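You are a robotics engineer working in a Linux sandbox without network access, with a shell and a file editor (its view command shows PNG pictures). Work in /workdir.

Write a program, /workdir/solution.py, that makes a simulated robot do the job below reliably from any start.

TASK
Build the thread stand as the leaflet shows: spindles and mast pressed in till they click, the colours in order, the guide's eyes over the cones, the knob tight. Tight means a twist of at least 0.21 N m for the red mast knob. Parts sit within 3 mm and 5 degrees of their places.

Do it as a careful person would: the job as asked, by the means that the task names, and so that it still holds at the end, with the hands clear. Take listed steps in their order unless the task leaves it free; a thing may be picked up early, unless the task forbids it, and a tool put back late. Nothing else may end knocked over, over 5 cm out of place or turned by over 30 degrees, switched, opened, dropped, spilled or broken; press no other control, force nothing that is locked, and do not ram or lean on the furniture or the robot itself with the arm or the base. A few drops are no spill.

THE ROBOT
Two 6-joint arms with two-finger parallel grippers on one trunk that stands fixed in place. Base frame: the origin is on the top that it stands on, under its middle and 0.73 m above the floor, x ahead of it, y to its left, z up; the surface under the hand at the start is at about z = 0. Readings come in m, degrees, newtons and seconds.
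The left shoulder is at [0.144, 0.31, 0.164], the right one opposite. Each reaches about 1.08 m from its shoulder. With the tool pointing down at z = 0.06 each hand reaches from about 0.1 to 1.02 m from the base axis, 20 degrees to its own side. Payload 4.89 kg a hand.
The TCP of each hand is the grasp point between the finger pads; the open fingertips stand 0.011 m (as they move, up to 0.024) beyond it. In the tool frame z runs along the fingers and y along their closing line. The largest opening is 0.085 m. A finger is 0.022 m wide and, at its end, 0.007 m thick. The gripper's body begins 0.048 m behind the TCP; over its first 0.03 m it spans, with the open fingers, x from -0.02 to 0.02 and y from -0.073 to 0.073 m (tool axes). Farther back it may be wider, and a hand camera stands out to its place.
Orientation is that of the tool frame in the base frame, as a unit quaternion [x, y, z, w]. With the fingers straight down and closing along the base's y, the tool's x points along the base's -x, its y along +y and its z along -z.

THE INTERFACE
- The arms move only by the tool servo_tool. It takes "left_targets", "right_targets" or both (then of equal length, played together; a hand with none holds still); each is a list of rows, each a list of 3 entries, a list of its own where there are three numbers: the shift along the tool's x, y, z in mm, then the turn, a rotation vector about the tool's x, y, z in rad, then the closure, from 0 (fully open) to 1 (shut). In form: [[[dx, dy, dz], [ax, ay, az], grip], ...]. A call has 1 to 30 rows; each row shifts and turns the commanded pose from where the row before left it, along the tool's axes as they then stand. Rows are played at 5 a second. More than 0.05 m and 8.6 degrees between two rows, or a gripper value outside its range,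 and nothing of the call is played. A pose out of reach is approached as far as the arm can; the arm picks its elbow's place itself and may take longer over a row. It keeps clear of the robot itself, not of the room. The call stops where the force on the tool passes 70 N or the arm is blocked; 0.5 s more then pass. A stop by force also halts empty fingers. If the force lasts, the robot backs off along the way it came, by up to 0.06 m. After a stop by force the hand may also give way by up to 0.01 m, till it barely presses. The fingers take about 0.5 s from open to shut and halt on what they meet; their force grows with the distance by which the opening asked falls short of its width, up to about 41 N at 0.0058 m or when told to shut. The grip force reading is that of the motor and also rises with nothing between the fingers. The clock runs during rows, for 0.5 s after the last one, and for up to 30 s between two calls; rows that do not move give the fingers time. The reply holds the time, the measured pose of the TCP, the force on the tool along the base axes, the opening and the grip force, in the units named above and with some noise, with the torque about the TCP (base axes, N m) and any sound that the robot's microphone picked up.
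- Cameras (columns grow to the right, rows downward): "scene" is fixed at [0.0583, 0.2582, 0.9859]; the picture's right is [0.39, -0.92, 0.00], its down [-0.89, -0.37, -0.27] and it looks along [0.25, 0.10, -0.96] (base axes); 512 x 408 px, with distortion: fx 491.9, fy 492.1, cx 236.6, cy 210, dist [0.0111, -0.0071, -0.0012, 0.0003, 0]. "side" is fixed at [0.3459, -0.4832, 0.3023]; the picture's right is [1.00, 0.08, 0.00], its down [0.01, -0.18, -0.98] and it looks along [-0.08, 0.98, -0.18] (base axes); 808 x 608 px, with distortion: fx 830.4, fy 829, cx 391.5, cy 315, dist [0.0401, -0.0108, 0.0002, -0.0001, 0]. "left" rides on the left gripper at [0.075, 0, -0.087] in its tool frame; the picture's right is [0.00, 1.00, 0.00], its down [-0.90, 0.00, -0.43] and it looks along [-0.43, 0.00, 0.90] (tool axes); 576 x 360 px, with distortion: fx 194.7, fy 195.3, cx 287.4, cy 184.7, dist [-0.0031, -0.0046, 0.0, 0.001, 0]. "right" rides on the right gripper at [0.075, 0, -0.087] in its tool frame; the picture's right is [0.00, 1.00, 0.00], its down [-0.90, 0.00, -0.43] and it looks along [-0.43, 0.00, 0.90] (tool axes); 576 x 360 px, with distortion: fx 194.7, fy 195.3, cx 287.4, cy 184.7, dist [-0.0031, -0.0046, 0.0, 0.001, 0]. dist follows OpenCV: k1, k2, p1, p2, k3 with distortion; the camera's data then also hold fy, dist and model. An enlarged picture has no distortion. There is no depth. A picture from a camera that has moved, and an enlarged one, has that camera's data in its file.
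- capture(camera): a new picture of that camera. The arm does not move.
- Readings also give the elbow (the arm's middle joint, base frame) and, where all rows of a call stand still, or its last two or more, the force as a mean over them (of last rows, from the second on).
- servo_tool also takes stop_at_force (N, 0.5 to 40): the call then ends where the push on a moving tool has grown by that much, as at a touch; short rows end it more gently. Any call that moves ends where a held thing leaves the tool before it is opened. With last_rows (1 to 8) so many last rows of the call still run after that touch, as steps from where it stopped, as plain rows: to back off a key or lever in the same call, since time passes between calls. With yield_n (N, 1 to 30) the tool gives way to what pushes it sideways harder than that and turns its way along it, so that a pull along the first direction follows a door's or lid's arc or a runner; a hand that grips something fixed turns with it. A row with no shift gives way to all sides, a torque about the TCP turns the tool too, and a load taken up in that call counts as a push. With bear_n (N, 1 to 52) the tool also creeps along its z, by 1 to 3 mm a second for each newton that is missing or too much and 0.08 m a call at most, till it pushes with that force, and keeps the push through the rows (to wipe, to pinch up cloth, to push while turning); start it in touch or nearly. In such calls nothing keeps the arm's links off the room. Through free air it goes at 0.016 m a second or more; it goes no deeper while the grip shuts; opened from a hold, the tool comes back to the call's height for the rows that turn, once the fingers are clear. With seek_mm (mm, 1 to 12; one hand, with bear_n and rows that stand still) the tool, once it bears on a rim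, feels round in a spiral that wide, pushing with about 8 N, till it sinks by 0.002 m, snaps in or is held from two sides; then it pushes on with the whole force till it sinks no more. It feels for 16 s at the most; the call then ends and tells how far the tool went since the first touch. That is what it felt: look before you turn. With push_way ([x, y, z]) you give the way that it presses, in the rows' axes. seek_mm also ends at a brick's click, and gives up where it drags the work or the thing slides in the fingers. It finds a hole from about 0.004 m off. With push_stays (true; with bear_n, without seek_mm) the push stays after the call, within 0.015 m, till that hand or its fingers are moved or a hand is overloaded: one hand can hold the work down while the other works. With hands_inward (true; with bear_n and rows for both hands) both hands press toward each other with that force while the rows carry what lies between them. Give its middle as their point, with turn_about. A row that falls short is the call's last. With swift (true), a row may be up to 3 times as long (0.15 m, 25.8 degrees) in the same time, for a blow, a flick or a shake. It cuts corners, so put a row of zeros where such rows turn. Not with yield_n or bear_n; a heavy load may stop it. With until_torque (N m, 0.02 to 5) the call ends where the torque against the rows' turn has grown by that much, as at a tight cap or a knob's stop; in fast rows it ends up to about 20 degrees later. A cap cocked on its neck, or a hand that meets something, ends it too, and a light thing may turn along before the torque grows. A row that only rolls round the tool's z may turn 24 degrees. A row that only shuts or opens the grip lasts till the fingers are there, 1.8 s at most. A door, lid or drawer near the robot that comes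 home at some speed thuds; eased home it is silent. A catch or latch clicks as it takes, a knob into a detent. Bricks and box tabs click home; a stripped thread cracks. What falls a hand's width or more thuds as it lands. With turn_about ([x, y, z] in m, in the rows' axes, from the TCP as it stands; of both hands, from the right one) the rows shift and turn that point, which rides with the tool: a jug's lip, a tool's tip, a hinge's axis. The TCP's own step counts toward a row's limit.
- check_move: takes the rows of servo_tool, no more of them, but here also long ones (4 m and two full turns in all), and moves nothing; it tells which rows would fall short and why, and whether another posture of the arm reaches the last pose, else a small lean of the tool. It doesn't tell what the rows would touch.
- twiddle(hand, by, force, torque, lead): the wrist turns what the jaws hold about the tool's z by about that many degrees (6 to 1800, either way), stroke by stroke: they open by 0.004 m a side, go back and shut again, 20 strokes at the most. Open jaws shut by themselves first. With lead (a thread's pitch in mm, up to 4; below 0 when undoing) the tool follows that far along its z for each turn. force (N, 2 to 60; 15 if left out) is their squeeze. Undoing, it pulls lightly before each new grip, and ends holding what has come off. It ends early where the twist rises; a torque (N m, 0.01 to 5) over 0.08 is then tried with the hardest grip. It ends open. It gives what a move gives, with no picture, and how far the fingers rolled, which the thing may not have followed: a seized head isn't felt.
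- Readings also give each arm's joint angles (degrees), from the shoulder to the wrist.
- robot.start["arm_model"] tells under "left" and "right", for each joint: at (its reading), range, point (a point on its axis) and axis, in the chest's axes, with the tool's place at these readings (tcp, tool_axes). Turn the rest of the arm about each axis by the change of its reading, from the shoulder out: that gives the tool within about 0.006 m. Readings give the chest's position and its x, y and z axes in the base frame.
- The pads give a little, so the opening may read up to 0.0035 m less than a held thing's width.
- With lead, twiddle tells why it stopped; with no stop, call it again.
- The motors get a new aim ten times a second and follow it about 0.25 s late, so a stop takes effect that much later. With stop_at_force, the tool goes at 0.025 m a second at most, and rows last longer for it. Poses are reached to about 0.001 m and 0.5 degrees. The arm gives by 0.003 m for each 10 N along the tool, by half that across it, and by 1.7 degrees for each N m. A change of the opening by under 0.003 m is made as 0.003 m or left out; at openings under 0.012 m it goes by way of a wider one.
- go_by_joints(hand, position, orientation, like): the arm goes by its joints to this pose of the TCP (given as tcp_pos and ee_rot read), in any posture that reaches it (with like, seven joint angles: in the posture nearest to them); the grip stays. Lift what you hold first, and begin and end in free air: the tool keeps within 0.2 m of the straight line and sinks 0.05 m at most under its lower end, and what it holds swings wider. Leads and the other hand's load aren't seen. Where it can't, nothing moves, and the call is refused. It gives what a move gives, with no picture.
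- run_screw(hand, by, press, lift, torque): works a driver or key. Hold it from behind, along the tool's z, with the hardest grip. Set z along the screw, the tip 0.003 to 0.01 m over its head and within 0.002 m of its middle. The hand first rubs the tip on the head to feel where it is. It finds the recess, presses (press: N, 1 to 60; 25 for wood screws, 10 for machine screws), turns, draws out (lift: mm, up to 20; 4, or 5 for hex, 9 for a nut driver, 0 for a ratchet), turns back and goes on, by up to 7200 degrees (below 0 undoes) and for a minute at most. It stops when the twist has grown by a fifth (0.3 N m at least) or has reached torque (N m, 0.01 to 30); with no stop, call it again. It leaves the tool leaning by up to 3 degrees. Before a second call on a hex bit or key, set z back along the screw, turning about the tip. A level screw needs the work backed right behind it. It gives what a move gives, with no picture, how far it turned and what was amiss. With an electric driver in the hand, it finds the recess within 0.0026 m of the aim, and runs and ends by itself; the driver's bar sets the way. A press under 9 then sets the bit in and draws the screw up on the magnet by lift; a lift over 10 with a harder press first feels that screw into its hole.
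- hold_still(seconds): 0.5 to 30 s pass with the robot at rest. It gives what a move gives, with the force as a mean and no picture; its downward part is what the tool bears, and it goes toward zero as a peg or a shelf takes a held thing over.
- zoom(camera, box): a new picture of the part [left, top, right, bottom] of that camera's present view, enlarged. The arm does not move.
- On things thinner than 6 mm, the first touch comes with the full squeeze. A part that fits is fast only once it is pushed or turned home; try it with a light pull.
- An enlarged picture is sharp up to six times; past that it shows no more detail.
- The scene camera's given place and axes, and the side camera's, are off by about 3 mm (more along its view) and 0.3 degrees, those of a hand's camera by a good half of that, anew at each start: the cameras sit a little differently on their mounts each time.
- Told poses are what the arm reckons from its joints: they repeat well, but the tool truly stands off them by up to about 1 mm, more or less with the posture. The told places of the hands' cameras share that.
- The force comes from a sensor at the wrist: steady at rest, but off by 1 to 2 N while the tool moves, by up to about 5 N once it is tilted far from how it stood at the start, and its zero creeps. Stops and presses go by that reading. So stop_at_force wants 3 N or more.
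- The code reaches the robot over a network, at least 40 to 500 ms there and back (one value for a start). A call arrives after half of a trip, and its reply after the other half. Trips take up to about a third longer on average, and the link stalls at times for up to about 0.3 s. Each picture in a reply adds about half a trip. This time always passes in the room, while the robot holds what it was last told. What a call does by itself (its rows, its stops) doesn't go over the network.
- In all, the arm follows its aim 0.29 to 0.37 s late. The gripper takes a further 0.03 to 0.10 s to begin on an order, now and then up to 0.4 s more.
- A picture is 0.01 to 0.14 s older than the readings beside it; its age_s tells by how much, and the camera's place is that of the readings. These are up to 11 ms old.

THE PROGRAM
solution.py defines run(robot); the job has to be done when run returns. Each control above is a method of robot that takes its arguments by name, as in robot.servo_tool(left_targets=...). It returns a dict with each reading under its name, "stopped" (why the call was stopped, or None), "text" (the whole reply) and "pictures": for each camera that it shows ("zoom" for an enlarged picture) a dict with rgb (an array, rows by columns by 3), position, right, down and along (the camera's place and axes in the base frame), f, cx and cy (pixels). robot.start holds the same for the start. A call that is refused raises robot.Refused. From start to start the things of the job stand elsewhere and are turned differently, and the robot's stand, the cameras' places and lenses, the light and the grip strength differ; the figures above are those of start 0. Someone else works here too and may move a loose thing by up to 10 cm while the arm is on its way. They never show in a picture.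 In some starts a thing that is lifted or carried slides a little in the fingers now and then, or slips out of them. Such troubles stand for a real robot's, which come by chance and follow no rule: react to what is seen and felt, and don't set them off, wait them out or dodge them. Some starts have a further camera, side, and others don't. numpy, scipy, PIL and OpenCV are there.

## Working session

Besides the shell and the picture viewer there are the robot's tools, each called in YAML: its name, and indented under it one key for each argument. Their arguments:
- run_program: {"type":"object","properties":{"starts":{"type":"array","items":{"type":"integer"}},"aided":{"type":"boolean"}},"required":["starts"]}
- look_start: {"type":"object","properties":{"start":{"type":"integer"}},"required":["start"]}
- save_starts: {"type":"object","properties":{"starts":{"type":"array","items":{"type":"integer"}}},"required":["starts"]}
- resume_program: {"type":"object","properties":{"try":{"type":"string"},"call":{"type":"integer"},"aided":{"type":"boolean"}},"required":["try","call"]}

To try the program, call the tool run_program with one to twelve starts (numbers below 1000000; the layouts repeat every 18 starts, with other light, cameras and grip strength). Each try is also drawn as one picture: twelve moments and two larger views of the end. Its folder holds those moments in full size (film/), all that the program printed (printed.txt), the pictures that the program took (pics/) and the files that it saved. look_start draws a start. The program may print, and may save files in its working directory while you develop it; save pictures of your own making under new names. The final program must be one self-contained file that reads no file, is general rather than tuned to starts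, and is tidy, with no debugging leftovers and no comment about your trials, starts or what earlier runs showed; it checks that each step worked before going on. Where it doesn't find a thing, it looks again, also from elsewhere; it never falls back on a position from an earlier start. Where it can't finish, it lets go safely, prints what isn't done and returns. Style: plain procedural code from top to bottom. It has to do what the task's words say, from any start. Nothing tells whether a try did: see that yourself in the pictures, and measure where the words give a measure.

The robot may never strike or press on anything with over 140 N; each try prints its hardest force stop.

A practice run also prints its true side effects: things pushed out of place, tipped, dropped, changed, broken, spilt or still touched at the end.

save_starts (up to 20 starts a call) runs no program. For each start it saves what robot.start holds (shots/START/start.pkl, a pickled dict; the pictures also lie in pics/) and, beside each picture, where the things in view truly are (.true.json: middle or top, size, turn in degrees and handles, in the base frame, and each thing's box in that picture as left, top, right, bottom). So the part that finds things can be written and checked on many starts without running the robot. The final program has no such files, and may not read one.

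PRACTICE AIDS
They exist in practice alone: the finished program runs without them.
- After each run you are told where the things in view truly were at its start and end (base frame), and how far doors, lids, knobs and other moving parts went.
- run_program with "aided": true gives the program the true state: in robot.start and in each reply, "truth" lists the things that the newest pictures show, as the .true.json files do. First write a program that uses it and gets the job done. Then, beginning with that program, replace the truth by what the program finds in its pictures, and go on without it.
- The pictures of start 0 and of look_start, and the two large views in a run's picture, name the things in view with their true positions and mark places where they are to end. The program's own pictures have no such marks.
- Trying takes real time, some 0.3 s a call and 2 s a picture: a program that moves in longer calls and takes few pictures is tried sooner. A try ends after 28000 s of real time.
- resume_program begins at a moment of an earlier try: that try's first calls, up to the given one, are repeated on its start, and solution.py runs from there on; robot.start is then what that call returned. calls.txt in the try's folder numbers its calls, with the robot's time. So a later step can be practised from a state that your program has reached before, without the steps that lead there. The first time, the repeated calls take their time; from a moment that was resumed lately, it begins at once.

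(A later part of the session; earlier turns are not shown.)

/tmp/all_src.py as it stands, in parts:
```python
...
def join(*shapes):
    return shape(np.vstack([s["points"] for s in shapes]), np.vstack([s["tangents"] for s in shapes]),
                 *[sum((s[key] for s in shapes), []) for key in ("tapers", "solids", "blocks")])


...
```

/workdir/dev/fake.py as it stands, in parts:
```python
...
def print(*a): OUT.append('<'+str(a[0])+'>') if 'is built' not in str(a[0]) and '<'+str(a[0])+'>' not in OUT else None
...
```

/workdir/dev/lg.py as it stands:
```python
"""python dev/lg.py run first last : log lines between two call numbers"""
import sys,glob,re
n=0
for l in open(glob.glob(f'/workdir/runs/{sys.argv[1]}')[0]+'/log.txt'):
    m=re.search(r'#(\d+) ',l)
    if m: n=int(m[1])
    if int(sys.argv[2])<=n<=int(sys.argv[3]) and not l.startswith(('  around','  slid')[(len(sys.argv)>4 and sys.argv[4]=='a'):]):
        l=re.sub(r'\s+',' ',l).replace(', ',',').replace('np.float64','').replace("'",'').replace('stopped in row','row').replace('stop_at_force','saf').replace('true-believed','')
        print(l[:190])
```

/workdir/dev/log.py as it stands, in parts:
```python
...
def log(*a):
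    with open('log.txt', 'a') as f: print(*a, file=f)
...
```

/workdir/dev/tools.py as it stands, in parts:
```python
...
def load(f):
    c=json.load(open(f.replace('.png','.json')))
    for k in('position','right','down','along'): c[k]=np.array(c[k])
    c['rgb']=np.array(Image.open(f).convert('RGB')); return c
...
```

```bash
cd /workdir; cp solution.py /tmp/sol_024.py; cat dev/sum.py
```

```text
"""compact summary of a run's logs: python dev/sum.py 019"""
import sys,glob,re,ast,numpy as np
for d in sorted(glob.glob(f'/workdir/runs/{sys.argv[1]}*')):
    try: L=open(d+'/log.txt').read().split('\n')
    except FileNotFoundError: print(d,'no log'); continue
    out=[]; nb=0; n=0; low=1
    for l in L:
        m=re.match(r'\s+#(\d+) t(\d+)',l)
        if m:
            n=m[1]; t=m[2]
            if "'bear_n': 4}" in l: nb+=1
            if 'leant on' in l: out.append(f'LEANT#{n}')
            if 'heard' in l and 'snap' not in l: out.append(re.search(r"heard[^']*",l)[0]+f'#{n}')
            if 'heard: snap' in l: out.append('*'+(re.search(r"'bear_n': (\d+)",l)[1] if 'bear_n' in l else ''))
            if 'left the tool' in l: out.append(f'LEFT#{n}')
        elif l.startswith('== step'): out.append('|'+l[8:10]+l[-1]*l[-1].isdigit())
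        elif l.startswith('  way') and 'False' not in l: w=re.search(r'(left|right) tilt (-?\d+)',l); out.append(w[1][0].upper()+w[2])
        elif l.startswith('!!'): out.append(f'!!#{n}[{l[11:70]}]')
        elif 'HELD' in l:
            v=ast.literal_eval(re.search(r'\[.*\]',l)[0]); a,b=re.search(r'true (\S+) believed (\S+)',l).groups()
            if np.abs(v).max()>2.5 or abs(float(a)-float(b))>2: out.append(f'held{[int(x) for x in v]}t{a}/{b}'.replace(' ',''))
        elif l.startswith('  slid'): sl=l
        elif l.startswith('  accept'): out.append('SLID'+l[8:])
        elif l.startswith('  lowered'):
            h=float(l.split()[-1])
            if not -1.5<h<2.5: out.append(f'low{h:.0f}')
        elif l.startswith('  felt'): out.append(f'felt{float(l.split()[-1]):.0f}x{nb}'); nb=0
        elif l.startswith('  twist'): out.append('tq'+re.search(r'(-?[\d.]+)\]',l)[1])
        elif l.startswith('  tip') and float(re.search(r' a(\S+) s',l)[1])<.7: out.append('tip'+re.search(r' a(\S+) s',l)[1]+re.search(r'd(\[[^,]*,[^,]*)',l)[1].replace(' ','')+']')
        m=re.match(r'  (locate|grip) #(\d+) (.*) a([\d.]+) s([\d.]+)',l)
        if m and float(m[4])<.62: out.append(f'{m[1][0]}#{m[2]}:{m[3][:4]}{m[4][1:]}/{m[5][:3]}')
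    P=open(d+'/printed.txt').read().strip().split('\n')[-1][:60]
    print(d.split('/')[-1][4:],f't{t}',' '.join(out).replace(' |','|')[:int(sys.argv[2]) if len(sys.argv)>2 else 900],'=>',P)
```

run_program:
  starts: [4,8,36,9,10,11,12,14]
  aided: true

```text
start 4: the program ran to its end; ended at 725 s after 413 calls; force stops 0; side effects: none; picture: runs/024_start4/film.png
truly, at the start (base frame, m): thread stand base middle [0.305, 0.254, 0.021], turned -90.0 degrees; black cone holder middle [0.174, 0.047, 0.018], turned 161.0 degrees; pink thread cone middle [0.446, 0.091, 0.054], turned -19.0 degrees; black cone holder middle [0.415, -0.014, 0.018], turned 74.0 degrees; cream thread cone middle [0.354, 0.096, 0.054], turned -21.0 degrees; black cone holder middle [0.192, 0.207, 0.018], turned -10.0 degrees; teal thread cone middle [0.087, 0.131, 0.054], turned -149.0 degrees; white thread guide middle [0.44, 0.231, 0.009], turned -90.0 degrees; steel spindle middle [0.294, 0.436, 0.055], turned -85.0 degrees; steel spindle middle [0.344, 0.441, 0.055], turned -85.0 degrees; steel spindle middle [0.394, 0.445, 0.055], turned -85.0 degrees; square mast middle [0.446, 0.45, 0.124], turned -85.0 degrees; red mast knob middle [0.203, 0.294, 0.01], turned -3.0 degrees; thread stand leaflet middle [0.61, 0.229, 0.133], turned -92.0 degrees; spindle block middle [0.369, 0.443, 0.017], turned -85.0 degrees; red drum middle [0.425, -0.15, 0.026], turned -90.0 degrees
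truly, at the end (base frame, m): thread stand base middle [0.305, 0.254, 0.021], turned -91.0 degrees; black cone holder middle [0.281, 0.254, 0.052], turned -154.0 degrees; pink thread cone middle [0.283, 0.322, 0.092], turned 10.0 degrees; black cone holder middle [0.28, 0.186, 0.052], turned 88.0 degrees; cream thread cone middle [0.281, 0.254, 0.092], turned -52.0 degrees; black cone holder middle [0.282, 0.322, 0.052], turned 50.0 degrees; teal thread cone middle [0.281, 0.186, 0.092], turned -107.0 degrees; white thread guide middle [0.315, 0.254, 0.225], turned -91.0 degrees; steel spindle middle [0.282, 0.323, 0.061], turned -121.0 degrees; steel spindle middle [0.281, 0.255, 0.061], turned -119.0 degrees; steel spindle middle [0.28, 0.187, 0.061], turned -136.0 degrees; square mast middle [0.345, 0.254, 0.13], turned -91.0 degrees; red mast knob middle [0.345, 0.254, 0.244], turned 67.0 degrees; thread stand leaflet middle [0.61, 0.229, 0.133], turned -92.0 degrees; spindle block middle [0.369, 0.443, 0.017], turned -85.0 degrees
the teal cone is not between the fingers
The thread stand is built.

start 8: the program ran to its end; ended at 807 s after 383 calls; force stops 0; side effects: none; picture: runs/024_start8/film.png
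truly, at the start (base frame, m): thread stand base middle [0.326, 0.336, 0.021], turned -91.0 degrees; black cone holder middle [0.052, 0.225, 0.018], turned 137.0 degrees; pink thread cone middle [0.37, 0.128, 0.054], turned -14.0 degrees; black cone holder middle [0.462, 0.079, 0.018], turned 147.0 degrees; cream thread cone middle [0.259, 0.149, 0.054], turned 7.0 degrees; black cone holder middle [0.208, 0.359, 0.018], turned 96.0 degrees; teal thread cone middle [0.607, 0.086, 0.054], turned -176.0 degrees; white thread guide middle [0.458, 0.446, 0.009], turned 85.0 degrees; steel spindle middle [0.158, 0.575, 0.055], turned -94.0 degrees; steel spindle middle [0.208, 0.571, 0.055], turned -94.0 degrees; steel spindle middle [0.258, 0.568, 0.055], turned -94.0 degrees; square mast middle [0.311, 0.564, 0.124], turned -94.0 degrees; red mast knob middle [0.447, 0.596, 0.01], turned -6.0 degrees; red drum middle [0.425, -0.05, 0.026], turned -90.0 degrees; blue tape roll middle [0.29, -0.05, 0.024], turned -90.0 degrees; white spacer middle [0.455, -0.165, 0.004], turned -90.0 degrees
truly, at the end (base frame, m): thread stand base middle [0.326, 0.336, 0.021], turned -91.0 degrees; black cone holder middle [0.302, 0.337, 0.052], turned -164.0 degrees; pink thread cone middle [0.304, 0.404, 0.092], turned -104.0 degrees; black cone holder middle [0.301, 0.269, 0.052], turned 176.0 degrees; cream thread cone middle [0.302, 0.337, 0.092], turned 6.0 degrees; black cone holder middle [0.304, 0.405, 0.052], turned 95.0 degrees; teal thread cone middle [0.301, 0.269, 0.092], turned -152.0 degrees; white thread guide middle [0.336, 0.336, 0.225], turned -92.0 degrees; steel spindle middle [0.303, 0.404, 0.061], turned -166.0 degrees; steel spindle middle [0.302, 0.336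, 0.061], turned -166.0 degrees; steel spindle middle [0.3, 0.268, 0.061], turned -166.0 degrees; square mast middle [0.366, 0.335, 0.13], turned 179.0 degrees; red mast knob middle [0.366, 0.335, 0.244], turned -122.0 degrees; thread stand leaflet middle [0.63, 0.361, 0.133], turned -90.0 degrees
The thread stand is built.

start 36: the program ran to its end; ended at 715 s after 391 calls; force stops 0; side effects: none; picture: runs/024_start36/film.png
truly, at the start (base frame, m): thread stand base middle [0.248, 0.332, 0.021], turned -16.0 degrees; black cone holder middle [0.188, 0.146, 0.018], turned 24.0 degrees; pink thread cone middle [0.484, 0.092, 0.054], turned 87.0 degrees; black cone holder middle [0.305, 0.145, 0.018], turned -95.0 degrees; cream thread cone middle [0.19, 0.036, 0.054], turned 170.0 degrees; black cone holder middle [0.432, 0.248, 0.018], turned -164.0 degrees; teal thread cone middle [0.399, 0.076, 0.054], turned 32.0 degrees; white thread guide middle [0.438, 0.407, 0.009], turned 86.0 degrees; steel spindle middle [0.181, 0.52, 0.055], turned -88.0 degrees; steel spindle middle [0.231, 0.522, 0.055], turned -88.0 degrees; steel spindle middle [0.281, 0.523, 0.055], turned -88.0 degrees; square mast middle [0.334, 0.525, 0.124], turned -88.0 degrees; red mast knob middle [0.291, 0.634, 0.01], turned -128.0 degrees; red drum middle [0.425, -0.05, 0.026], turned -90.0 degrees; blue tape roll middle [0.29, -0.05, 0.024], turned -90.0 degrees; spindle block middle [0.256, 0.522, 0.017], turned -88.0 degrees
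truly, at the end (base frame, m): thread stand base middle [0.248, 0.331, 0.021], turned -15.0 degrees; black cone holder middle [0.176, 0.326, 0.052], turned 54.0 degrees; pink thread cone middle [0.176, 0.326, 0.092], turned 131.0 degrees; black cone holder middle [0.241, 0.307, 0.052], turned -79.0 degrees; cream thread cone middle [0.242, 0.308, 0.092], turned -161.0 degrees; black cone holder middle [0.308, 0.289, 0.052], turned -164.0 degrees; teal thread cone middle [0.307, 0.289, 0.092], turned 55.0 degrees; white thread guide middle [0.251, 0.34, 0.225], turned -16.0 degrees; steel spindle middle [0.176, 0.326, 0.061], turned -135.0 degrees; steel spindle middle [0.242, 0.308, 0.061], turned -150.0 degrees; steel spindle middle [0.307, 0.29, 0.061], turned -151.0 degrees; square mast middle [0.259, 0.369, 0.13], turned -16.0 degrees; red mast knob middle [0.259, 0.369, 0.244], turned 49.0 degrees; spindle block middle [0.256, 0.522, 0.017], turned -88.0 degrees; thread stand leaflet middle [0.629, 0.35, 0.133], turned -90.0 degrees
The thread stand is built.

start 9: the program ran to its end; ended at 766 s after 391 calls; force stops 0; side effects: none; picture: runs/024_start9/film.png
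truly, at the start (base frame, m): thread stand base middle [0.278, 0.223, 0.021], turned -91.0 degrees; black cone holder middle [0.114, 0.078, 0.018], turned 11.0 degrees; pink thread cone middle [0.465, -0.067, 0.054], turned 50.0 degrees; black cone holder middle [0.109, 0.201, 0.018], turned 153.0 degrees; cream thread cone middle [0.274, -0.009, 0.054], turned 155.0 degrees; black cone holder middle [0.396, 0.062, 0.018], turned -157.0 degrees; teal thread cone middle [0.213, -0.094, 0.054], turned 169.0 degrees; white thread guide middle [0.402, 0.209, 0.009], turned 90.0 degrees; steel spindle middle [0.237, 0.393, 0.055], turned -71.0 degrees; steel spindle middle [0.285, 0.41, 0.055], turned -71.0 degrees; steel spindle middle [0.332, 0.426, 0.055], turned -71.0 degrees; square mast middle [0.382, 0.444, 0.124], turned -71.0 degrees; red mast knob middle [0.083, 0.283, 0.01], turned 112.0 degrees; thread stand leaflet middle [0.579, 0.2, 0.133], turned -90.0 degrees; spindle block middle [0.308, 0.418, 0.017], turned -71.0 degrees; red drum middle [0.375, -0.2, 0.026], turned -90.0 degrees
truly, at the end (base frame, m): thread stand base middle [0.278, 0.223, 0.021], turned -91.0 degrees; black cone holder middle [0.254, 0.223, 0.052], turned 41.0 degrees; pink thread cone middle [0.254, 0.292, 0.092], turned 94.0 degrees; black cone holder middle [0.254, 0.292, 0.052], turned -163.0 degrees; cream thread cone middle [0.254, 0.223, 0.092], turned -115.0 degrees; black cone holder middle [0.253, 0.155, 0.052], turned -158.0 degrees; teal thread cone middle [0.253, 0.155, 0.092], turned -161.0 degrees; white thread guide middle [0.287, 0.223, 0.225], turned -91.0 degrees; steel spindle middle [0.254, 0.291, 0.061], turned -105.0 degrees; steel spindle middle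 [0.253, 0.223, 0.061], turned -61.0 degrees; steel spindle middle [0.253, 0.155, 0.061], turned -60.0 degrees; square mast middle [0.317, 0.223, 0.13], turned -91.0 degrees; red mast knob middle [0.317, 0.223, 0.244], turned 71.0 degrees; thread stand leaflet middle [0.579, 0.2, 0.133], turned -90.0 degrees; spindle block middle [0.308, 0.418, 0.017], turned -71.0 degrees
the right arm did not get through (None)
The thread stand is built.

start 10: the program ran to its end; ended at 691 s after 385 calls; force stops 0; side effects: none; picture: runs/024_start10/film.png
truly, at the start (base frame, m): thread stand base middle [0.262, 0.25, 0.021], turned -63.0 degrees; black cone holder middle [0.169, 0.061, 0.018], turned 77.0 degrees; pink thread cone middle [0.544, -0.006, 0.054], turned -157.0 degrees; black cone holder middle [0.42, 0.169, 0.018], turned 124.0 degrees; cream thread cone middle [0.185, -0.031, 0.054], turned 48.0 degrees; black cone holder middle [0.42, -0.004, 0.018], turned -82.0 degrees; teal thread cone middle [0.335, -0.042, 0.054], turned -57.0 degrees; white thread guide middle [0.443, 0.328, 0.009], turned -100.0 degrees; steel spindle middle [0.276, 0.473, 0.055], turned -92.0 degrees; steel spindle middle [0.326, 0.471, 0.055], turned -92.0 degrees; steel spindle middle [0.376, 0.469, 0.055], turned -92.0 degrees; square mast middle [0.429, 0.467, 0.124], turned -92.0 degrees; red mast knob middle [0.208, 0.444, 0.01], turned -42.0 degrees; red drum middle [0.425, -0.15, 0.026], turned -90.0 degrees; spindle block middle [0.351, 0.47, 0.017], turned -92.0 degrees; thread stand leaflet middle [0.615, 0.319, 0.133], turned -90.0 degrees
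truly, at the end (base frame, m): thread stand base middle [0.262, 0.25, 0.021], turned -63.0 degrees; black cone holder middle [0.21, 0.3, 0.052], turned 88.0 degrees; pink thread cone middle [0.211, 0.3, 0.092], turned -116.0 degrees; black cone holder middle [0.24, 0.24, 0.052], turned 136.0 degrees; cream thread cone middle [0.24, 0.239, 0.092], turned 59.0 degrees; black cone holder middle [0.271, 0.179, 0.052], turned -56.0 degrees; teal thread cone middle [0.271, 0.179, 0.092], turned -41.0 degrees; white thread guide middle [0.271, 0.254, 0.225], turned -64.0 degrees; steel spindle middle [0.21, 0.3, 0.061], turned -93.0 degrees; steel spindle middle [0.24, 0.239, 0.061], turned -93.0 degrees; steel spindle middle [0.271, 0.178, 0.061], turned -93.0 degrees; square mast middle [0.298, 0.268, 0.13], turned -63.0 degrees; red mast knob middle [0.298, 0.268, 0.244], turned -52.0 degrees; spindle block middle [0.351, 0.47, 0.017], turned -92.0 degrees; thread stand leaflet middle [0.615, 0.319, 0.133], turned -90.0 degrees
The thread stand is built.

start 11: the program ran to its end; ended at 713 s after 386 calls; force stops 0; side effects: none; picture: runs/024_start11/film.png
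truly, at the start (base frame, m): thread stand base middle [0.311, 0.257, 0.021], turned -95.0 degrees; black cone holder middle [0.149, 0.26, 0.018], turned -108.0 degrees; pink thread cone middle [0.482, -0.018, 0.054], turned -138.0 degrees; black cone holder middle [0.126, 0.152, 0.018], turned 175.0 degrees; cream thread cone middle [0.188, 0.076, 0.054], turned 81.0 degrees; black cone holder middle [0.451, 0.084, 0.018], turned -105.0 degrees; teal thread cone middle [0.325, 0.047, 0.054], turned 128.0 degrees; white thread guide middle [0.458, 0.268, 0.009], turned -87.0 degrees; steel spindle middle [0.291, 0.46, 0.055], turned -100.0 degrees; steel spindle middle [0.34, 0.451, 0.055], turned -100.0 degrees; steel spindle middle [0.39, 0.442, 0.055], turned -100.0 degrees; square mast middle [0.442, 0.432, 0.124], turned -100.0 degrees; red mast knob middle [0.457, 0.543, 0.01], turned -69.0 degrees; spindle block middle [0.365, 0.446, 0.017], turned -100.0 degrees; thread stand leaflet middle [0.627, 0.265, 0.133], turned -91.0 degrees; red drum middle [0.425, -0.15, 0.026], turned -90.0 degrees
truly, at the end (base frame, m): thread stand base middle [0.311, 0.257, 0.021], turned -95.0 degrees; black cone holder middle [0.293, 0.327, 0.052], turned -69.0 degrees; pink thread cone middle [0.293, 0.327, 0.092], turned -98.0 degrees; black cone holder middle [0.287, 0.26, 0.052], turned -130.0 degrees; cream thread cone middle [0.287, 0.259, 0.092], turned 109.0 degrees; black cone holder middle [0.281, 0.192, 0.052], turned -94.0 degrees; teal thread cone middle [0.281, 0.191, 0.092], turned 142.0 degrees; white thread guide middle [0.32, 0.257, 0.225], turned -95.0 degrees; steel spindle middle [0.292, 0.327, 0.061], turned -125.0 degrees; steel spindle middle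 [0.286, 0.259, 0.061], turned -140.0 degrees; steel spindle middle [0.281, 0.192, 0.061], turned -155.0 degrees; square mast middle [0.35, 0.254, 0.13], turned -95.0 degrees; red mast knob middle [0.35, 0.254, 0.244], turned -55.0 degrees; spindle block middle [0.365, 0.446, 0.017], turned -100.0 degrees; thread stand leaflet middle [0.627, 0.265, 0.133], turned -91.0 degrees
The thread stand is built.

start 12: the program ran to its end; ended at 730 s after 402 calls; force stops 0; side effects: none; picture: runs/024_start12/film.png
truly, at the start (base frame, m): thread stand base middle [0.301, 0.255, 0.021], turned -89.0 degrees; black cone holder middle [0.178, 0.261, 0.018], turned -1.0 degrees; pink thread cone middle [0.432, -0.027, 0.054], turned -40.0 degrees; black cone holder middle [0.457, 0.108, 0.018], turned 59.0 degrees; cream thread cone middle [0.327, -0.003, 0.054], turned -59.0 degrees; black cone holder middle [0.173, 0.03, 0.018], turned -102.0 degrees; teal thread cone middle [0.149, 0.142, 0.054], turned 52.0 degrees; white thread guide middle [0.441, 0.253, 0.009], turned -94.0 degrees; steel spindle middle [0.203, 0.443, 0.055], turned -101.0 degrees; steel spindle middle [0.252, 0.434, 0.055], turned -101.0 degrees; steel spindle middle [0.302, 0.425, 0.055], turned -101.0 degrees; square mast middle [0.354, 0.415, 0.124], turned -101.0 degrees; red mast knob middle [0.419, 0.438, 0.01], turned -90.0 degrees; spindle block middle [0.277, 0.429, 0.017], turned -101.0 degrees; red drum middle [0.425, -0.15, 0.026], turned -90.0 degrees; thread stand leaflet middle [0.613, 0.238, 0.133], turned -90.0 degrees
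truly, at the end (base frame, m): thread stand base middle [0.301, 0.255, 0.021], turned -89.0 degrees; black cone holder middle [0.276, 0.322, 0.052], turned -15.0 degrees; pink thread cone middle [0.277, 0.322, 0.092], turned -10.0 degrees; black cone holder middle [0.278, 0.186, 0.052], turned 74.0 degrees; cream thread cone middle [0.278, 0.254, 0.092], turned -43.0 degrees; black cone holder middle [0.277, 0.255, 0.052], turned -101.0 degrees; teal thread cone middle [0.278, 0.187, 0.092], turned 42.0 degrees; white thread guide middle [0.311, 0.254, 0.225], turned -89.0 degrees; steel spindle middle [0.276, 0.322, 0.061], turned -95.0 degrees; steel spindle middle [0.277, 0.254, 0.061], turned -104.0 degrees; steel spindle middle [0.278, 0.186, 0.061], turned -104.0 degrees; square mast middle [0.341, 0.255, 0.13], turned -89.0 degrees; red mast knob middle [0.341, 0.255, 0.244], turned -141.0 degrees
the spindle 1 is not between the fingers
the holder 1 is not where it was
The thread stand is built.

start 14: the program ran to its end; ended at 763 s after 380 calls; force stops 0; side effects: none; picture: runs/024_start14/film.png
truly, at the start (base frame, m): thread stand base middle [0.28, 0.44, 0.021], turned -3.0 degrees; black cone holder middle [0.22, 0.224, 0.018], turned -101.0 degrees; pink thread cone middle [0.291, 0.098, 0.054], turned -124.0 degrees; black cone holder middle [0.311, 0.295, 0.018], turned -99.0 degrees; cream thread cone middle [0.131, 0.196, 0.054], turned 45.0 degrees; black cone holder middle [0.471, 0.152, 0.018], turned 3.0 degrees; teal thread cone middle [0.466, 0.248, 0.054], turned -90.0 degrees; white thread guide middle [0.463, 0.41, 0.009], turned -93.0 degrees; steel spindle middle [0.246, 0.563, 0.055], turned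 -91.0 degrees; steel spindle middle [0.296, 0.563, 0.055], turned -91.0 degrees; steel spindle middle [0.346, 0.562, 0.055], turned -91.0 degrees; square mast middle [0.399, 0.561, 0.124], turned -91.0 degrees; red mast knob middle [0.46, 0.67, 0.01], turned 116.0 degrees; red drum middle [0.425, 0.0, 0.026], turned -90.0 degrees; blue tape roll middle [0.29, 0.0, 0.024], turned -90.0 degrees; white spacer middle [0.455, -0.115, 0.004], turned -90.0 degrees
truly, at the end (base frame, m): thread stand base middle [0.28, 0.44, 0.021], turned -3.0 degrees; black cone holder middle [0.21, 0.419, 0.052], turned -72.0 degrees; pink thread cone middle [0.211, 0.42, 0.092], turned -47.0 degrees; black cone holder middle [0.278, 0.416, 0.052], turned -72.0 degrees; cream thread cone middle [0.278, 0.416, 0.092], turned 116.0 degrees; black cone holder middle [0.347, 0.412, 0.052], turned 45.0 degrees; teal thread cone middle [0.347, 0.411, 0.092], turned -63.0 degrees; white thread guide middle [0.279, 0.45, 0.225], turned -5.0 degrees; steel spindle middle [0.211, 0.42, 0.061], turned -123.0 degrees; steel spindle middle [0.278, 0.416, 0.061], turned -123.0 degrees; steel spindle middle [0.346, 0.412, 0.061], turned -123.0 degrees; square mast middle [0.282, 0.48, 0.13], turned -93.0 degrees; red mast knob middle [0.282, 0.48, 0.244], turned 16.0 degrees
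The thread stand is built.
```

```bash
cd /workdir; mkdir -p keep; cp /tmp/sol_024.py keep/; python dev/sum.py 024
```

```text
start10 t691 R15 SLID [2, 0, 1, 0, -3, 0] held[-1,0,0]t1/3.1|sp3 R15 *|sp2 R15 low16 felt12x1 *|sp1 R15 *|ho3 R0|ho1 R0|ho2 R0|te R0|cr R0|pi R0 g#269:pink.33/0.8 SLID [0, 0, -22, 0, 0, 0]|ma R30 l#287:mast.54/0.9 *35|gu R0 low17 felt13x1|kn R0 low3 felt0x1 tq-0.29 => The thread stand is built.
start11 t712 |sp3 L15 *|sp2 L0 *|sp1 L15 *|ho1 L0|ho2 L15|ho3 L30 low30 felt27x2|te L0|cr L0|pi L0|ma L15 *25|gu L15|kn L30 R0 low4 felt1x2 tq-0.34 => The thread stand is built.
start12 t730 |sp3 R15 *|sp2 R0 *|sp1 R15 LEFT#88 !!#88[the spindle 1 is not between the fingers] l#91:spin.00/0.0 l#96:spin.16/0.8|sp1 R15 *|ho1 R0 l#129:hold.07/1.0 !!#128[the holder 1 is not where it was]|ho1 R0|ho2 R0|ho3 R0|te R0|cr R0|pi R0|ma R15 *25|gu R0|kn L0 tq-0.24 tq-0.07 tq-0.16 tq-0.45 => The thread stand is built.
start14 t762 |sp3 L15 *|sp2 L15 *|sp1 L30 *|ho1 L30|ho2 L15|ho3 L30 low6|te L0|cr L15|pi L30|ma L15 *25|gu L0|kn L15 L0 SLID [0, 0, -1, 4, -2, 0] held[0,0,0]t0/4.4 held[0,0,0]t4/0.3 low-2 tq-0.35 l#377:base.57/0.9 => The thread stand is built.
start36 t715 L0|sp3 L15 *|sp2 L15 *|sp1 L30 *|ho3 L0|ho1 L15|ho2 R0|te R0|cr R0|pi R0|ma R30 *35|gu R0|kn R0 low4 felt1x5 tq-0.35 => The thread stand is built.
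start4 t725 |sp3 L15 *|sp2 L0 *|sp1 L0 *|ho2 L0|ho1 L0|ho3 L15|te L15 heard: thud#188 LEFT#188 !!#188[the teal cone is not between the fingers] l#191:teal.27/1.0 l#196:teal.19/1.0|te L0|cr L0|pi L0|ma L15 *25|gu L15 low18 felt13x12|kn R30 R0 tq-0.41 => The thread stand is built.
start8 t807 |sp3 L15 *|sp2 L0 *|sp1 L15 *|ho1 L0|ho2 L30|ho3 R0|te R0|cr R0|pi R15|ma L0 *25|gu L0|kn L30 R0 low4 felt2x2 tq-0.47 => The thread stand is built.
start9 t766 |sp3 L15 *|sp2 L15 *|sp1 L15 *|ho1 L30|ho3 L30 low21|ho2 L30|te L15|cr L15|pi L0|ma R30 !!#263[the right arm did not get through (None)]|ma R30 SLID [0, 1, 1, 0, 0, 0] *25|gu R30 tip0.00[0.0,0.0] low15 felt13x1|kn R15 R0 tq-0.33 => The thread stand is built.
```

```bash
cd /workdir; python dev/lg.py 024_start12 380 402 | cut -c1-260; echo; python dev/lg.py 024_start9 255 268 | cut -c1-260
```

```text
 #380 t637 l n0 {by: 1800,force: 15,torque: 0.28,lead: 1.0} [340.7,254.9,263.8] F [-1.0,0.0,0.9] w46.7 [fingers rolled: 900.0,strokes: 6] 
 TRUE red mast knob [0.341,0.255,0.244] -123.0 0 
 #381 t672 l n0 {by: 1800,force: 15,torque: 0.28,lead: 1.0} [341.0,255.2,262.9] F [-0.7,-0.3,0.1] w46.7 [fingers rolled: 227.0,strokes: 4,stopped: the twist at the wrist rose to the torque a
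 #382 t674 l n1 [341.0,255.2,263.1] F [-0.9,0.2,0.4] w30.8 
 #383 t675 l n30 {until_torque: 0.3} [341.0,255.2,263.0] F [-0.9,0.3,0.5] w30.8 [row 3 (left hand): the torque grew by the amount asked] 
 #384 t676 l n1 [341.0,255.2,263.0] F [-0.9,0.0,0.4] w47.7 
 twist 0.0 [-0.04,-0.11,-0.24] row 3 (left hand): the torque grew by the amount asked; the commanded pose is now the measured one 
 #385 t688 l n0 {by: 1800,force: 15,torque: 0.28,lead: 1.0} [341.0,255.3,263.3] F [-1.9,-0.3,-0.3] w46.0 [fingers rolled: 0.0,strokes: 2,stopped: the twist at the wrist rose to the torque as
 #386 t690 l n1 [341.2,255.3,263.4] F [-2.1,-0.1,0.2] w30.0 
 #387 t691 l n30 {until_torque: 0.3} [341.3,255.2,263.4] F [-0.7,-0.2,-0.1] w29.6 [row 3 (left hand): the torque grew by the amount asked] 
 #388 t692 l n1 [341.2,255.2,263.3] F [-1.0,-0.2,-0.4] w47.7 
 twist 0.07 [-0.05,-0.08,-0.07] row 3 (left hand): the torque grew by the amount asked; the commanded pose is now the measured one 
 #389 t704 l n0 {by: 1800,force: 15,torque: 0.28,lead: 1.0} [341.3,255.2,263.7] F [-1.0,-0.1,0.7] w44.8 [fingers rolled: 0.0,strokes: 2,stopped: the twist at the wrist rose to the torque ask
 #390 t705 l n1 [341.3,255.2,263.9] F [-1.5,-0.5,1.2] w28.9 
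 #391 t706 l n30 {until_torque: 0.3} [341.3,255.2,263.9] F [-1.5,0.5,0.1] w28.9 [row 3 (left hand): the torque grew by the amount asked] 
 #392 t707 l n1 [341.3,255.2,263.8] F [-1.3,0.2,0.2] w48.1 
 twist -0.01 [-0.06,-0.23,-0.16] row 3 (left hand): the torque grew by the amount asked; the commanded pose is now the measured one 
 #393 t719 l n0 {by: 1800,force: 15,torque: 0.28,lead: 1.0} [341.3,255.3,264.0] F [-0.5,0.2,1.1] w44.1 [fingers rolled: 0.0,strokes: 2,stopped: the twist at the wrist rose to the torque aske
 #394 t720 l n1 [341.4,255.3,264.2] F [-1.4,0.3,0.8] w28.9 
 #395 t722 l n30 {until_torque: 0.3} [341.4,255.4,264.2] F [-0.8,1.1,0.5] w28.9 [row 3 (left hand): the torque grew by the amount asked] 
 #396 t723 l n1 [341.4,255.4,264.1] F [-0.8,1.0,0.3] w48.1 
 twist -0.03 [-0.16,-0.16,-0.45] row 3 (left hand): the torque grew by the amount asked; the commanded pose is now the measured one 
 #397 t724 l n1 [341.4,255.4,264.2] F [-0.9,1.2,0.5] w48.1 
 #398 t725 l n3 [341.5,255.2,311.9] F [-1.0,-0.3,0.9] w48.1 
 locate #399 base a0.78 s1.00 (302.4,254.1,0.2) y-89.4 l0.2 d[0.3,0.4,0.2,0.1,-0.2,0.0] 
 locate #400 knob a0.87 s1.00 (340.2,254.6,235.1) y-73.9 l0.7 d[-0.9,0.4,0.8,0.1,-0.5,15.5] 
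 #401 t728 l n7 [341.3,254.8,482.0] F [-1.5,0.4,0.0] w48.1 
 #402 t730 r n7 [271.1,-56.4,549.8] F [-0.8,-0.2,-1.1] w43.5 

 #255 t410 r n14 [278.1,223.0,180.9] F [-0.1,-0.6,-0.1] w85.1 
 locate #256 base a0.72 s0.85 (277.6,222.3,0.7) y-90.8 l0.3 d[0.2,-0.3,0.7,-0.0,0.3,0.1] 
 #258 t413 l n10 [465.7,310.3,500.3] F [0.2,-1.4,0.2] w61.6 
 #259 t416 r n5 [278.2,222.0,280.8] F [0.2,-0.6,0.0] w85.1 
 locate #260 base a0.78 s1.00 (277.3,222.1,1.5) y-90.8 l0.4 d[-0.3,-0.2,1.5,-0.1,0.4,0.0] 
mount right 3 [-0.45 1.78 -0.55 0.1 -0.01 -0.05] 
 #262 t424 r n30 [277.9,375.7,376.8] F [-0.1,-0.5,0.3] w32.0 
 #263 t426 r n11 [352.3,398.7,319.8] F [-0.2,-0.2,0.8] w32.0 [right hand out of reach,approached as far as the arm can: row 9 (row 9: the arm would meet the other arm] 
!! trouble the right arm did not get through (None) 
== step mast 
 #264 t430 l n14 [273.3,207.1,639.9] F [-0.1,-0.6,0.1] w61.6 
 way mast right tilt 30 [True,True,True,True] 
 #266 t432 r n4 [395.9,398.4,276.2] F [-0.3,-0.4,0.8] w32.0 
 locate #268 mast a0.91 s0.94 (382.1,442.9,10.0) y19.2 l0.0 d[1.5,0.0,-0.0,0.0,0.0,-0.0] 
```

```bash
cd /workdir; python dev/lg.py 024_start12 82 102 | cut -c1-220; echo; python dev/lg.py 024_start4 184 200 | cut -c1-220
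```

```text
 locate #83 spindle 1 a0.85 s0.78 (203.2,443.1,10.0) y-10.8 l0.0 d[-0.3,0.0,-0.0,-0.0,-0.0,-0.0] 
 #84 t156 r n1 [217.7,430.4,146.0] F [-0.8,-1.2,0.7] w27.6 
 #85 t159 r n11 {saf: 5} [207.3,439.4,94.0] F [-0.3,-0.8,0.7] w27.6 
 #86 t160 r n1 [207.3,439.5,94.3] F [-0.9,-0.6,1.0] w27.6 
 #87 t161 r n1 [207.3,439.5,94.4] F [-1.4,-1.2,1.1] w10.1 
 #88 t163 r n5 [207.0,439.6,134.0] F [-0.5,-1.1,-0.1] w0.0 [row 5 (right hand): the held thing left the tool] 
!! trouble the spindle 1 is not between the fingers 
 locate #90 rack a0.98 s0.18 (277.4,429.3,0.1) y-10.7 l0.0 d[-0.3,0.2,0.1,-0.0,-0.0,0.1] 
 locate #91 spindle 1 a0.00 s0.00 (203.2,443.2,10.0) y-10.7 l0.0 d[0.0,0.0,0.0,0.0,0.0,0.0] 
 places spindle 1 [((0.29),(281.2,260.4,-0.0) y-0.0 l0.0),((0.25),(261.3,296.6,-0.0) y0.0 l0.0),((0.0),(762.5,327.5,0.0) y0.0 l0.0),((0.0),(760.0,87.5,0.0) y0.0 l0.0)] 
 #93 t167 r n8 [261.1,295.9,239.5] F [0.0,-0.4,0.4] w10.1 
 locate #95 base a0.88 s0.94 (301.4,254.4,0.1) y-89.3 l0.1 d[0.1,0.1,0.1,-0.1,-0.0,-0.1] 
 locate #96 spindle 1 a0.16 s0.80 (275.9,322.4,16.0) y-89.3 l0.6 d[-0.1,0.2,-0.0,0.6,-0.2,0.0] 
 locate #97 rack a0.89 s1.00 (277.0,428.9,0.5) y-10.7 l0.1 d[-0.3,-0.3,0.5,-0.1,-0.0,-0.0] 
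 locate #98 spindle 1 a0.95 s0.74 (203.7,442.8,10.3) y-10.7 l0.0 d[0.9,-0.2,-0.2,0.1,-0.0,-0.0] 
== step spindle 1 
 #99 t170 l n4 [137.5,131.3,639.6] F [-0.6,0.0,-0.1] w85.1 
 way spindle 1 right tilt 15 [True,True,True,True] 
 #101 t172 r n7 [218.7,429.7,154.5] F [-0.7,-0.5,0.3] w27.9 

 #184 t278 l n1 [89.8,127.0,90.2] F [0.4,-0.3,0.6] w43.2 
 TRUE teal thread cone [0.087,0.131,0.095] -149.0 0 
 #185 t279 l n5 [90.1,127.0,130.9] F [-0.4,-0.3,-1.1] w43.2 
 grip #186 teal cone a0.99 s1.00 (87.5,130.5,40.7) y6.0 l0.1 d[-0.1,0.0,0.1,0.0,0.1,-0.0] 
 HELD teal cone  [-1.0,1.0,0.0] tilt true 0 believed 0.1 
 TRUE teal thread cone [0.194,0.09,0.054] -136.0 0 
 #188 t283 l n13 [247.4,135.4,230.4] F [0.0,-0.4,0.7] w0.0 [heard: thud,row 11 (left hand): the held thing left the tool] 
!! trouble the teal cone is not between the fingers 
 locate #190 base a0.86 s1.00 (305.7,254.0,-0.1) y-90.5 l0.1 d[0.2,-0.4,-0.1,-0.0,-0.0,-0.0] 
 locate #191 teal cone a0.27 s1.00 (278.2,184.9,38.3) y-90.4 l0.3 d[-2.3,-1.3,0.3,-0.2,0.2,0.1] 
 places teal cone [] 
 #193 t286 l n4 [243.8,136.5,240.5] F [0.4,0.3,-0.2] w42.8 
 locate #195 base a0.84 s1.00 (305.8,254.3,-0.1) y-90.5 l0.1 d[0.1,0.3,-0.1,-0.1,-0.0,0.0] 
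 locate #196 teal cone a0.19 s1.00 (277.4,186.3,38.1) y-90.5 l1.2 d[-3.2,-0.3,0.1,0.3,1.2,-0.0] 
 places teal cone [((0.35),(193.7,89.3,-0.0) y-0.0 l0.0)] 
 locate #198 teal cone a1.00 s1.00 (194.3,89.6,0.2) y-0.0 l0.0 d[0.6,0.2,0.2,-0.0,-0.0,-0.0] 
== step teal cone 
 way teal cone left tilt 0 [True,True,True,True] 
 #200 t290 l n5 [193.9,89.5,155.1] F [0.4,0.1,0.3] w60.9 
```

```bash
cd /workdir; cat > dev/drops.py <<'EOF'
"""list slip-outs and slides in logs"""
import sys,glob,re
for d in sorted(sum([glob.glob(f'/workdir/runs/{a}*') for a in sys.argv[1:]],[])):
    try: L=open(d+'/log.txt').read().split('\n')
    except FileNotFoundError: continue
    for i,l in enumerate(L):
        if 'is not between' in l:
            calls=[x for x in L[max(i-14,0):i] if re.match(r'\s+#\d+ t',x)][-3:]
            tr=[x.strip()[5:] for x in L[i-4:i+30] if 'TRUE' in x and l.split()[3] in x]
            print(d.split('/')[-1],l[15:27],' > '.join(re.sub(r' F .*? w',' w',c.strip()).replace(', ',',').replace('the held thing left the tool','')[:80] for c in calls),'|',[t[t.index('['):] for t in tr])
EOF
python dev/drops.py 018 019 024; python dev/sum.py 019 2000 | grep -o "start[0-9]* \|[a-z0-9]* [LR][0-9]* [^|]*SLID \[[^]]*\]" | tr '\n' ' '
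```

```text
019_start2 guide is not #299 t424 r n1  [470.1,251.6,26.7] w43.3 > #300 t426 r n1  [470.1,251.6,26.9] w24.8 > #301 t428 r n5  [469.9,251.3,66.5] w0.0 ['stopped in row 5 (right hand): '] | ['[0.443, 0.246, 0.049] -81.0 0', '[0.311, 0.242, 0.287] -89.0 0', '[0.31, 0.272, 0.287] -89.0 0']
019_start3 cream cone i #234 t319 l n1  [260.9,150.9,88.5] w42.4 ['head pan,tilt: [44.4,60.2]'] > #235 t321 l n5  [260.7,151.0,128.2] w42.4 ['head pan,tilt: [44.4,60.2]'] > #238 t324 l n14  [297.4,257.8,272.2] w0.0 ['head pan,tilt: [44.4,60.2]','heard:  | ['[0.287, 0.187, 0.054] -125.0 0', '[0.287, 0.187, 0.094] -125.0 0', '[0.296, 0.182, 0.054] -126.0 0']
019_start3 cream cone i #250 t335 l n1  [287.1,187.3,88.4] w43.3 ['head pan,tilt: [44.4,60.2]'] > #251 t336 l n5  [286.7,187.4,128.1] w43.3 ['head pan,tilt: [44.4,60.2]'] > #254 t338 l n12  [286.4,187.6,228.9] w0.0 ['head pan,tilt: [44.4,60.2]','stopped | ['[0.296, 0.182, 0.054] -126.0 0', '[0.295, 0.182, 0.094] -126.0 0', '[0.296, 0.344, 0.195] -94.0 0', '[0.296, 0.344, 0.167] -94.0 0']
024_start12 spindle 1 is #86 t160 r n1  [207.3,439.5,94.3] w27.6 > #87 t161 r n1  [207.3,439.5,94.4] w10.1 > #88 t163 r n5  [207.0,439.6,134.0] w0.0 ['stopped in row 5 (right hand): '] | ['[0.203, 0.442, 0.095] -92.0 0', '[0.276, 0.322, 0.114] -95.0 0']
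024_start4 teal cone is #184 t278 l n1  [89.8,127.0,90.2] w43.2 > #185 t279 l n5  [90.1,127.0,130.9] w43.2 > #188 t283 l n13  [247.4,135.4,230.4] w0.0 ['heard: thud','stopped in row 11 (lef | ['[0.194, 0.09, 0.054] -136.0 0', '[0.193, 0.09, 0.094] -136.0 0', '[0.28, 0.186, 0.195] -106.0 0']
start1  start2  te R0 g#190:teal.38/0.9 SLID [0, 0, -18, 0, 0, 0] start3  kn L15 LEANT#352 LEANT#353 LEANT#354 LEANT#355 SLID [0, -2, 1, -3, 0, 0] start4  start5  start6  start7  start8  
```

```bash
cd /workdir; cat dev/tools.py; cat dev/sn.py; python - <<'EOF'
import json,glob
print(json.load(open(glob.glob('/workdir/shots/4/pics/*left*.true.json')[0]))if 1 else '') 
EOF
```

```text
import json,glob,pickle,sys,time,numpy as np,cv2
from PIL import Image
src=''.join(open(f).read() for f in sorted(glob.glob('/workdir/src/*.py')))
exec(compile(src,'/tmp/all_src.py','exec')); open('/tmp/all_src.py','w').write(src)
def load(f):
    c=json.load(open(f.replace('.png','.json')))
    for k in('position','right','down','along'): c[k]=np.array(c[k])
    c['rgb']=np.array(Image.open(f).convert('RGB')); return c
def overlay(view,items,k=1.0,others=(),label=None,crop=False):
    im=cv2.resize(np.clip(view['image'],0,255).astype('u1'),None,fx=k,fy=k,interpolation=cv2.INTER_CUBIC)
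    allp=[]
    for s,T in items:
        p,t,_=visible_edges(view,moved(s,T),others)
        if not len(p): continue
        u,n,sc=edge_pixels(view,p,t); off,pw=seek_edges(view,u,n,max(1,.5e-3*np.median(sc))); allp.append(u)
        for a,o,w in zip(u,off,pw):
            ok=w>2 and abs(o)<max(1,.5e-3*np.median(sc))
            cv2.circle(im,tuple(np.round(((a+.5)*k-.5)*16).astype(int).tolist()),14,(0,255,0) if ok else (255,0,255),-1,cv2.LINE_AA,4)
    if label: cv2.putText(im,label,(4,14),0,.45,(255,255,0),1,cv2.LINE_AA)
    return im
def sheet(ims,cols,w,out='/workdir/v/a.png'):
    ims=[cv2.resize(i,(w,int(i.shape[0]*w/i.shape[1])),interpolation=cv2.INTER_AREA if i.shape[1]>w else cv2.INTER_CUBIC) for i in ims]
    rows=[ims[i:i+cols] for i in range(0,len(ims),cols)]
    W=np.zeros((sum(max(i.shape[0] for i in r) for r in rows),w*cols,3),'u1');y=0
    for r in rows:
        for j,i in enumerate(r): W[y:y+i.shape[0],j*w:(j+1)*w]=i
        y+=max(i.shape[0] for i in r)
    Image.fromarray(W).save(out)
def P(x,y,z,yaw=0): return pose((x,y,z),turn(Z,yaw*DEG))
def show(T): return f"({T[0,3]*1e3:.1f},{T[1,3]*1e3:.1f},{T[2,3]*1e3:.1f}) yaw {yaw_of(T)/DEG:.1f} lean {lean_of(T)/DEG:.1f}"
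def revive(v):
    v=dict(v); im=v['image'].astype('f4')+.5; v['image']=im; v['gx'],v['gy']=cv2.Scharr(im,-1,1,0)/32,cv2.Scharr(im,-1,0,1)/32; return v
exec(open('/workdir/dev/off.py').read())
def snaps(run):
    out=[]
    with open(glob.glob(f'/workdir/runs/{run}*/snaps.pkl')[0],'rb') as f:
        while True:
            try: out.append(dict(pickle.load(f),dir=f.name[:-9]))
            except EOFError: return out
def restore(s):
    """sets the globals as they were and gives the view"""
    THINGS.clear(); THINGS.update({k:dict(v) for k,v in s['things'].items()}); ROOM.update(s['room']); MOUNTS.update(s['mounts'])
    STATE.update(held={k:dict(v) for k,v in s['held'].items()},opening=dict(s['opening']),arm=s['arm'],reading=s['reading'])
    SHAPES.update(posts=fixed_posts(), plate=at(bar(196, 60, 80, 110), -23)); SHAPES["robot"] = join(SHAPES["posts"], SHAPES["plate"])
    v=dict(s['view']); k=sum(l.split()[-1] in('capture','zoom') and int(l.split()[0])<=s['n'] for l in open(s['dir']+'calls.txt')); fs=sorted((f for f in glob.glob(s['dir']+'pics/*.png') if '/000_' not in f),key=lambda f:int(f.split('/')[-1].split('_')[0]))[k-1:]
    m=make_view(v['name'],load(fs[0])); v.update(image=m['image'],gx=m['gx'],gy=m['gy'],mask=cv2.imdecode(v['mask'],0)); return v
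OFF=1
def picture(s,T=None,k=1.0):
    v=restore(s); n=s['name']
    return overlay(v,[(assembly(n),s['T'] if T is None else T)],k,solids_around(*family(n)),f"#{s['n']} {s['what']} {n}")
if sys.argv[0].endswith('sn.py'):
    S=snaps(sys.argv[1]); want=list(map(int,sys.argv[2:])); ims=[picture(s) for s in S if s['n'] in want and s['what']!='slid']
    sheet(ims,min(3,len(ims)),560)
{'time_s': 0.0, 'things': [{'name': 'thread stand base', 'centre': [0.305, 0.254, 0.021], 'size': [0.21, 0.125, 0.042], 'yaw': -90.0, 'tilt': 0, 'foot_top_z': [0.0, 0.042], 'box': [127, 89, 240, 155]}, {'name': 'black cone holder', 'centre': [0.174, 0.047, 0.018], 'size': [0.056, 0.056, 0.036], 'yaw': 161.0, 'tilt': 0, 'foot_top_z': [0.0, 0.036], 'box': [30, 30, 78, 69]}, {'name': 'pink thread cone', 'centre': [0.446, 0.091, 0.054], 'size': [0.052, 0.052, 0.108], 'yaw': -19.0, 'tilt': 0, 'foot_top_z': [0.0, 0.108], 'box': [88, 176, 145, 216]}, {'name': 'black cone holder', 'centre': [0.415, -0.014, 0.018], 'size': [0.056, 0.056, 0.036], 'yaw': 74.0, 'tilt': 0, 'foot_top_z': [0.0, 0.036], 'box': [62, 167, 97, 186]}, {'name': 'cream thread cone', 'centre': [0.354, 0.096, 0.054], 'size': [0.052, 0.052, 0.108], 'yaw': -21.0, 'tilt': 0, 'foot_top_z': [0.0, 0.108], 'box': [67, 135, 134, 171]}, {'name': 'black cone holder', 'centre': [0.192, 0.207, 0.018], 'size': [0.056, 0.056, 0.036], 'yaw': -10.0, 'tilt': 0, 'foot_top_z': [0.0, 0.036], 'box': [137, 61, 166, 76]}, {'name': 'teal thread cone', 'centre': [0.087, 0.131, 0.054], 'size': [0.052, 0.052, 0.108], 'yaw': -149.0, 'tilt': 0, 'foot_top_z': [0.0, 0.108]}, {'name': 'white thread guide', 'centre': [0.44, 0.231, 0.009], 'size': [0.154, 0.085, 0.018], 'yaw': -90.0, 'tilt': 0, 'foot_top_z': [0.0, 0.018], 'box': [152, 166, 222, 203]}, {'name': 'steel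 spindle', 'centre': [0.294, 0.436, 0.055], 'size': [0.01, 0.01, 0.09], 'yaw': -85.0, 'tilt': 0, 'foot_top_z': [0.01, 0.1], 'box': [270, 117, 279, 128]}, {'name': 'steel spindle', 'centre': [0.344, 0.441, 0.055], 'size': [0.01, 0.01, 0.09], 'yaw': -85.0, 'tilt': 0, 'foot_top_z': [0.01, 0.1], 'box': [275, 143, 282, 159]}, {'name': 'steel spindle', 'centre': [0.394, 0.445, 0.055], 'size': [0.01, 0.01, 0.09], 'yaw': -85.0, 'tilt': 0, 'foot_top_z': [0.01, 0.1], 'box': [278, 167, 284, 186]}, {'name': 'square mast', 'centre': [0.446, 0.45, 0.124], 'size': [0.014, 0.014, 0.228], 'yaw': -85.0, 'tilt': 0, 'foot_top_z': [0.01, 0.238], 'box': [277, 189, 287, 269]}, {'name': 'red mast knob', 'centre': [0.203, 0.294, 0.01], 'size': [0.031, 0.031, 0.02], 'yaw': -3.0, 'tilt': 0, 'foot_top_z': [0.0, 0.02], 'box': [185, 54, 206, 75]}, {'name': 'thread stand leaflet', 'centre': [0.61, 0.229, 0.133], 'size': [0.42, 0.193, 0.265], 'yaw': -92.0, 'tilt': 0, 'foot_top_z': [0.0, 0.265], 'box': [34, 208, 280, 379]}, {'name': 'spindle block', 'centre': [0.369, 0.443, 0.017], 'size': [0.06, 0.21, 0.034], 'yaw': -85.0, 'tilt': 0, 'foot_top_z': [0.0, 0.034], 'box': [258, 100, 299, 204]}, {'name': 'red drum', 'centre': [0.425, -0.15, 0.026], 'size': [0.086, 0.086, 0.052], 'yaw': -90.0, 'tilt': 0, 'foot_top_z': [0.0, 0.052], 'box': [-12, 160, 52, 202]}]}
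```

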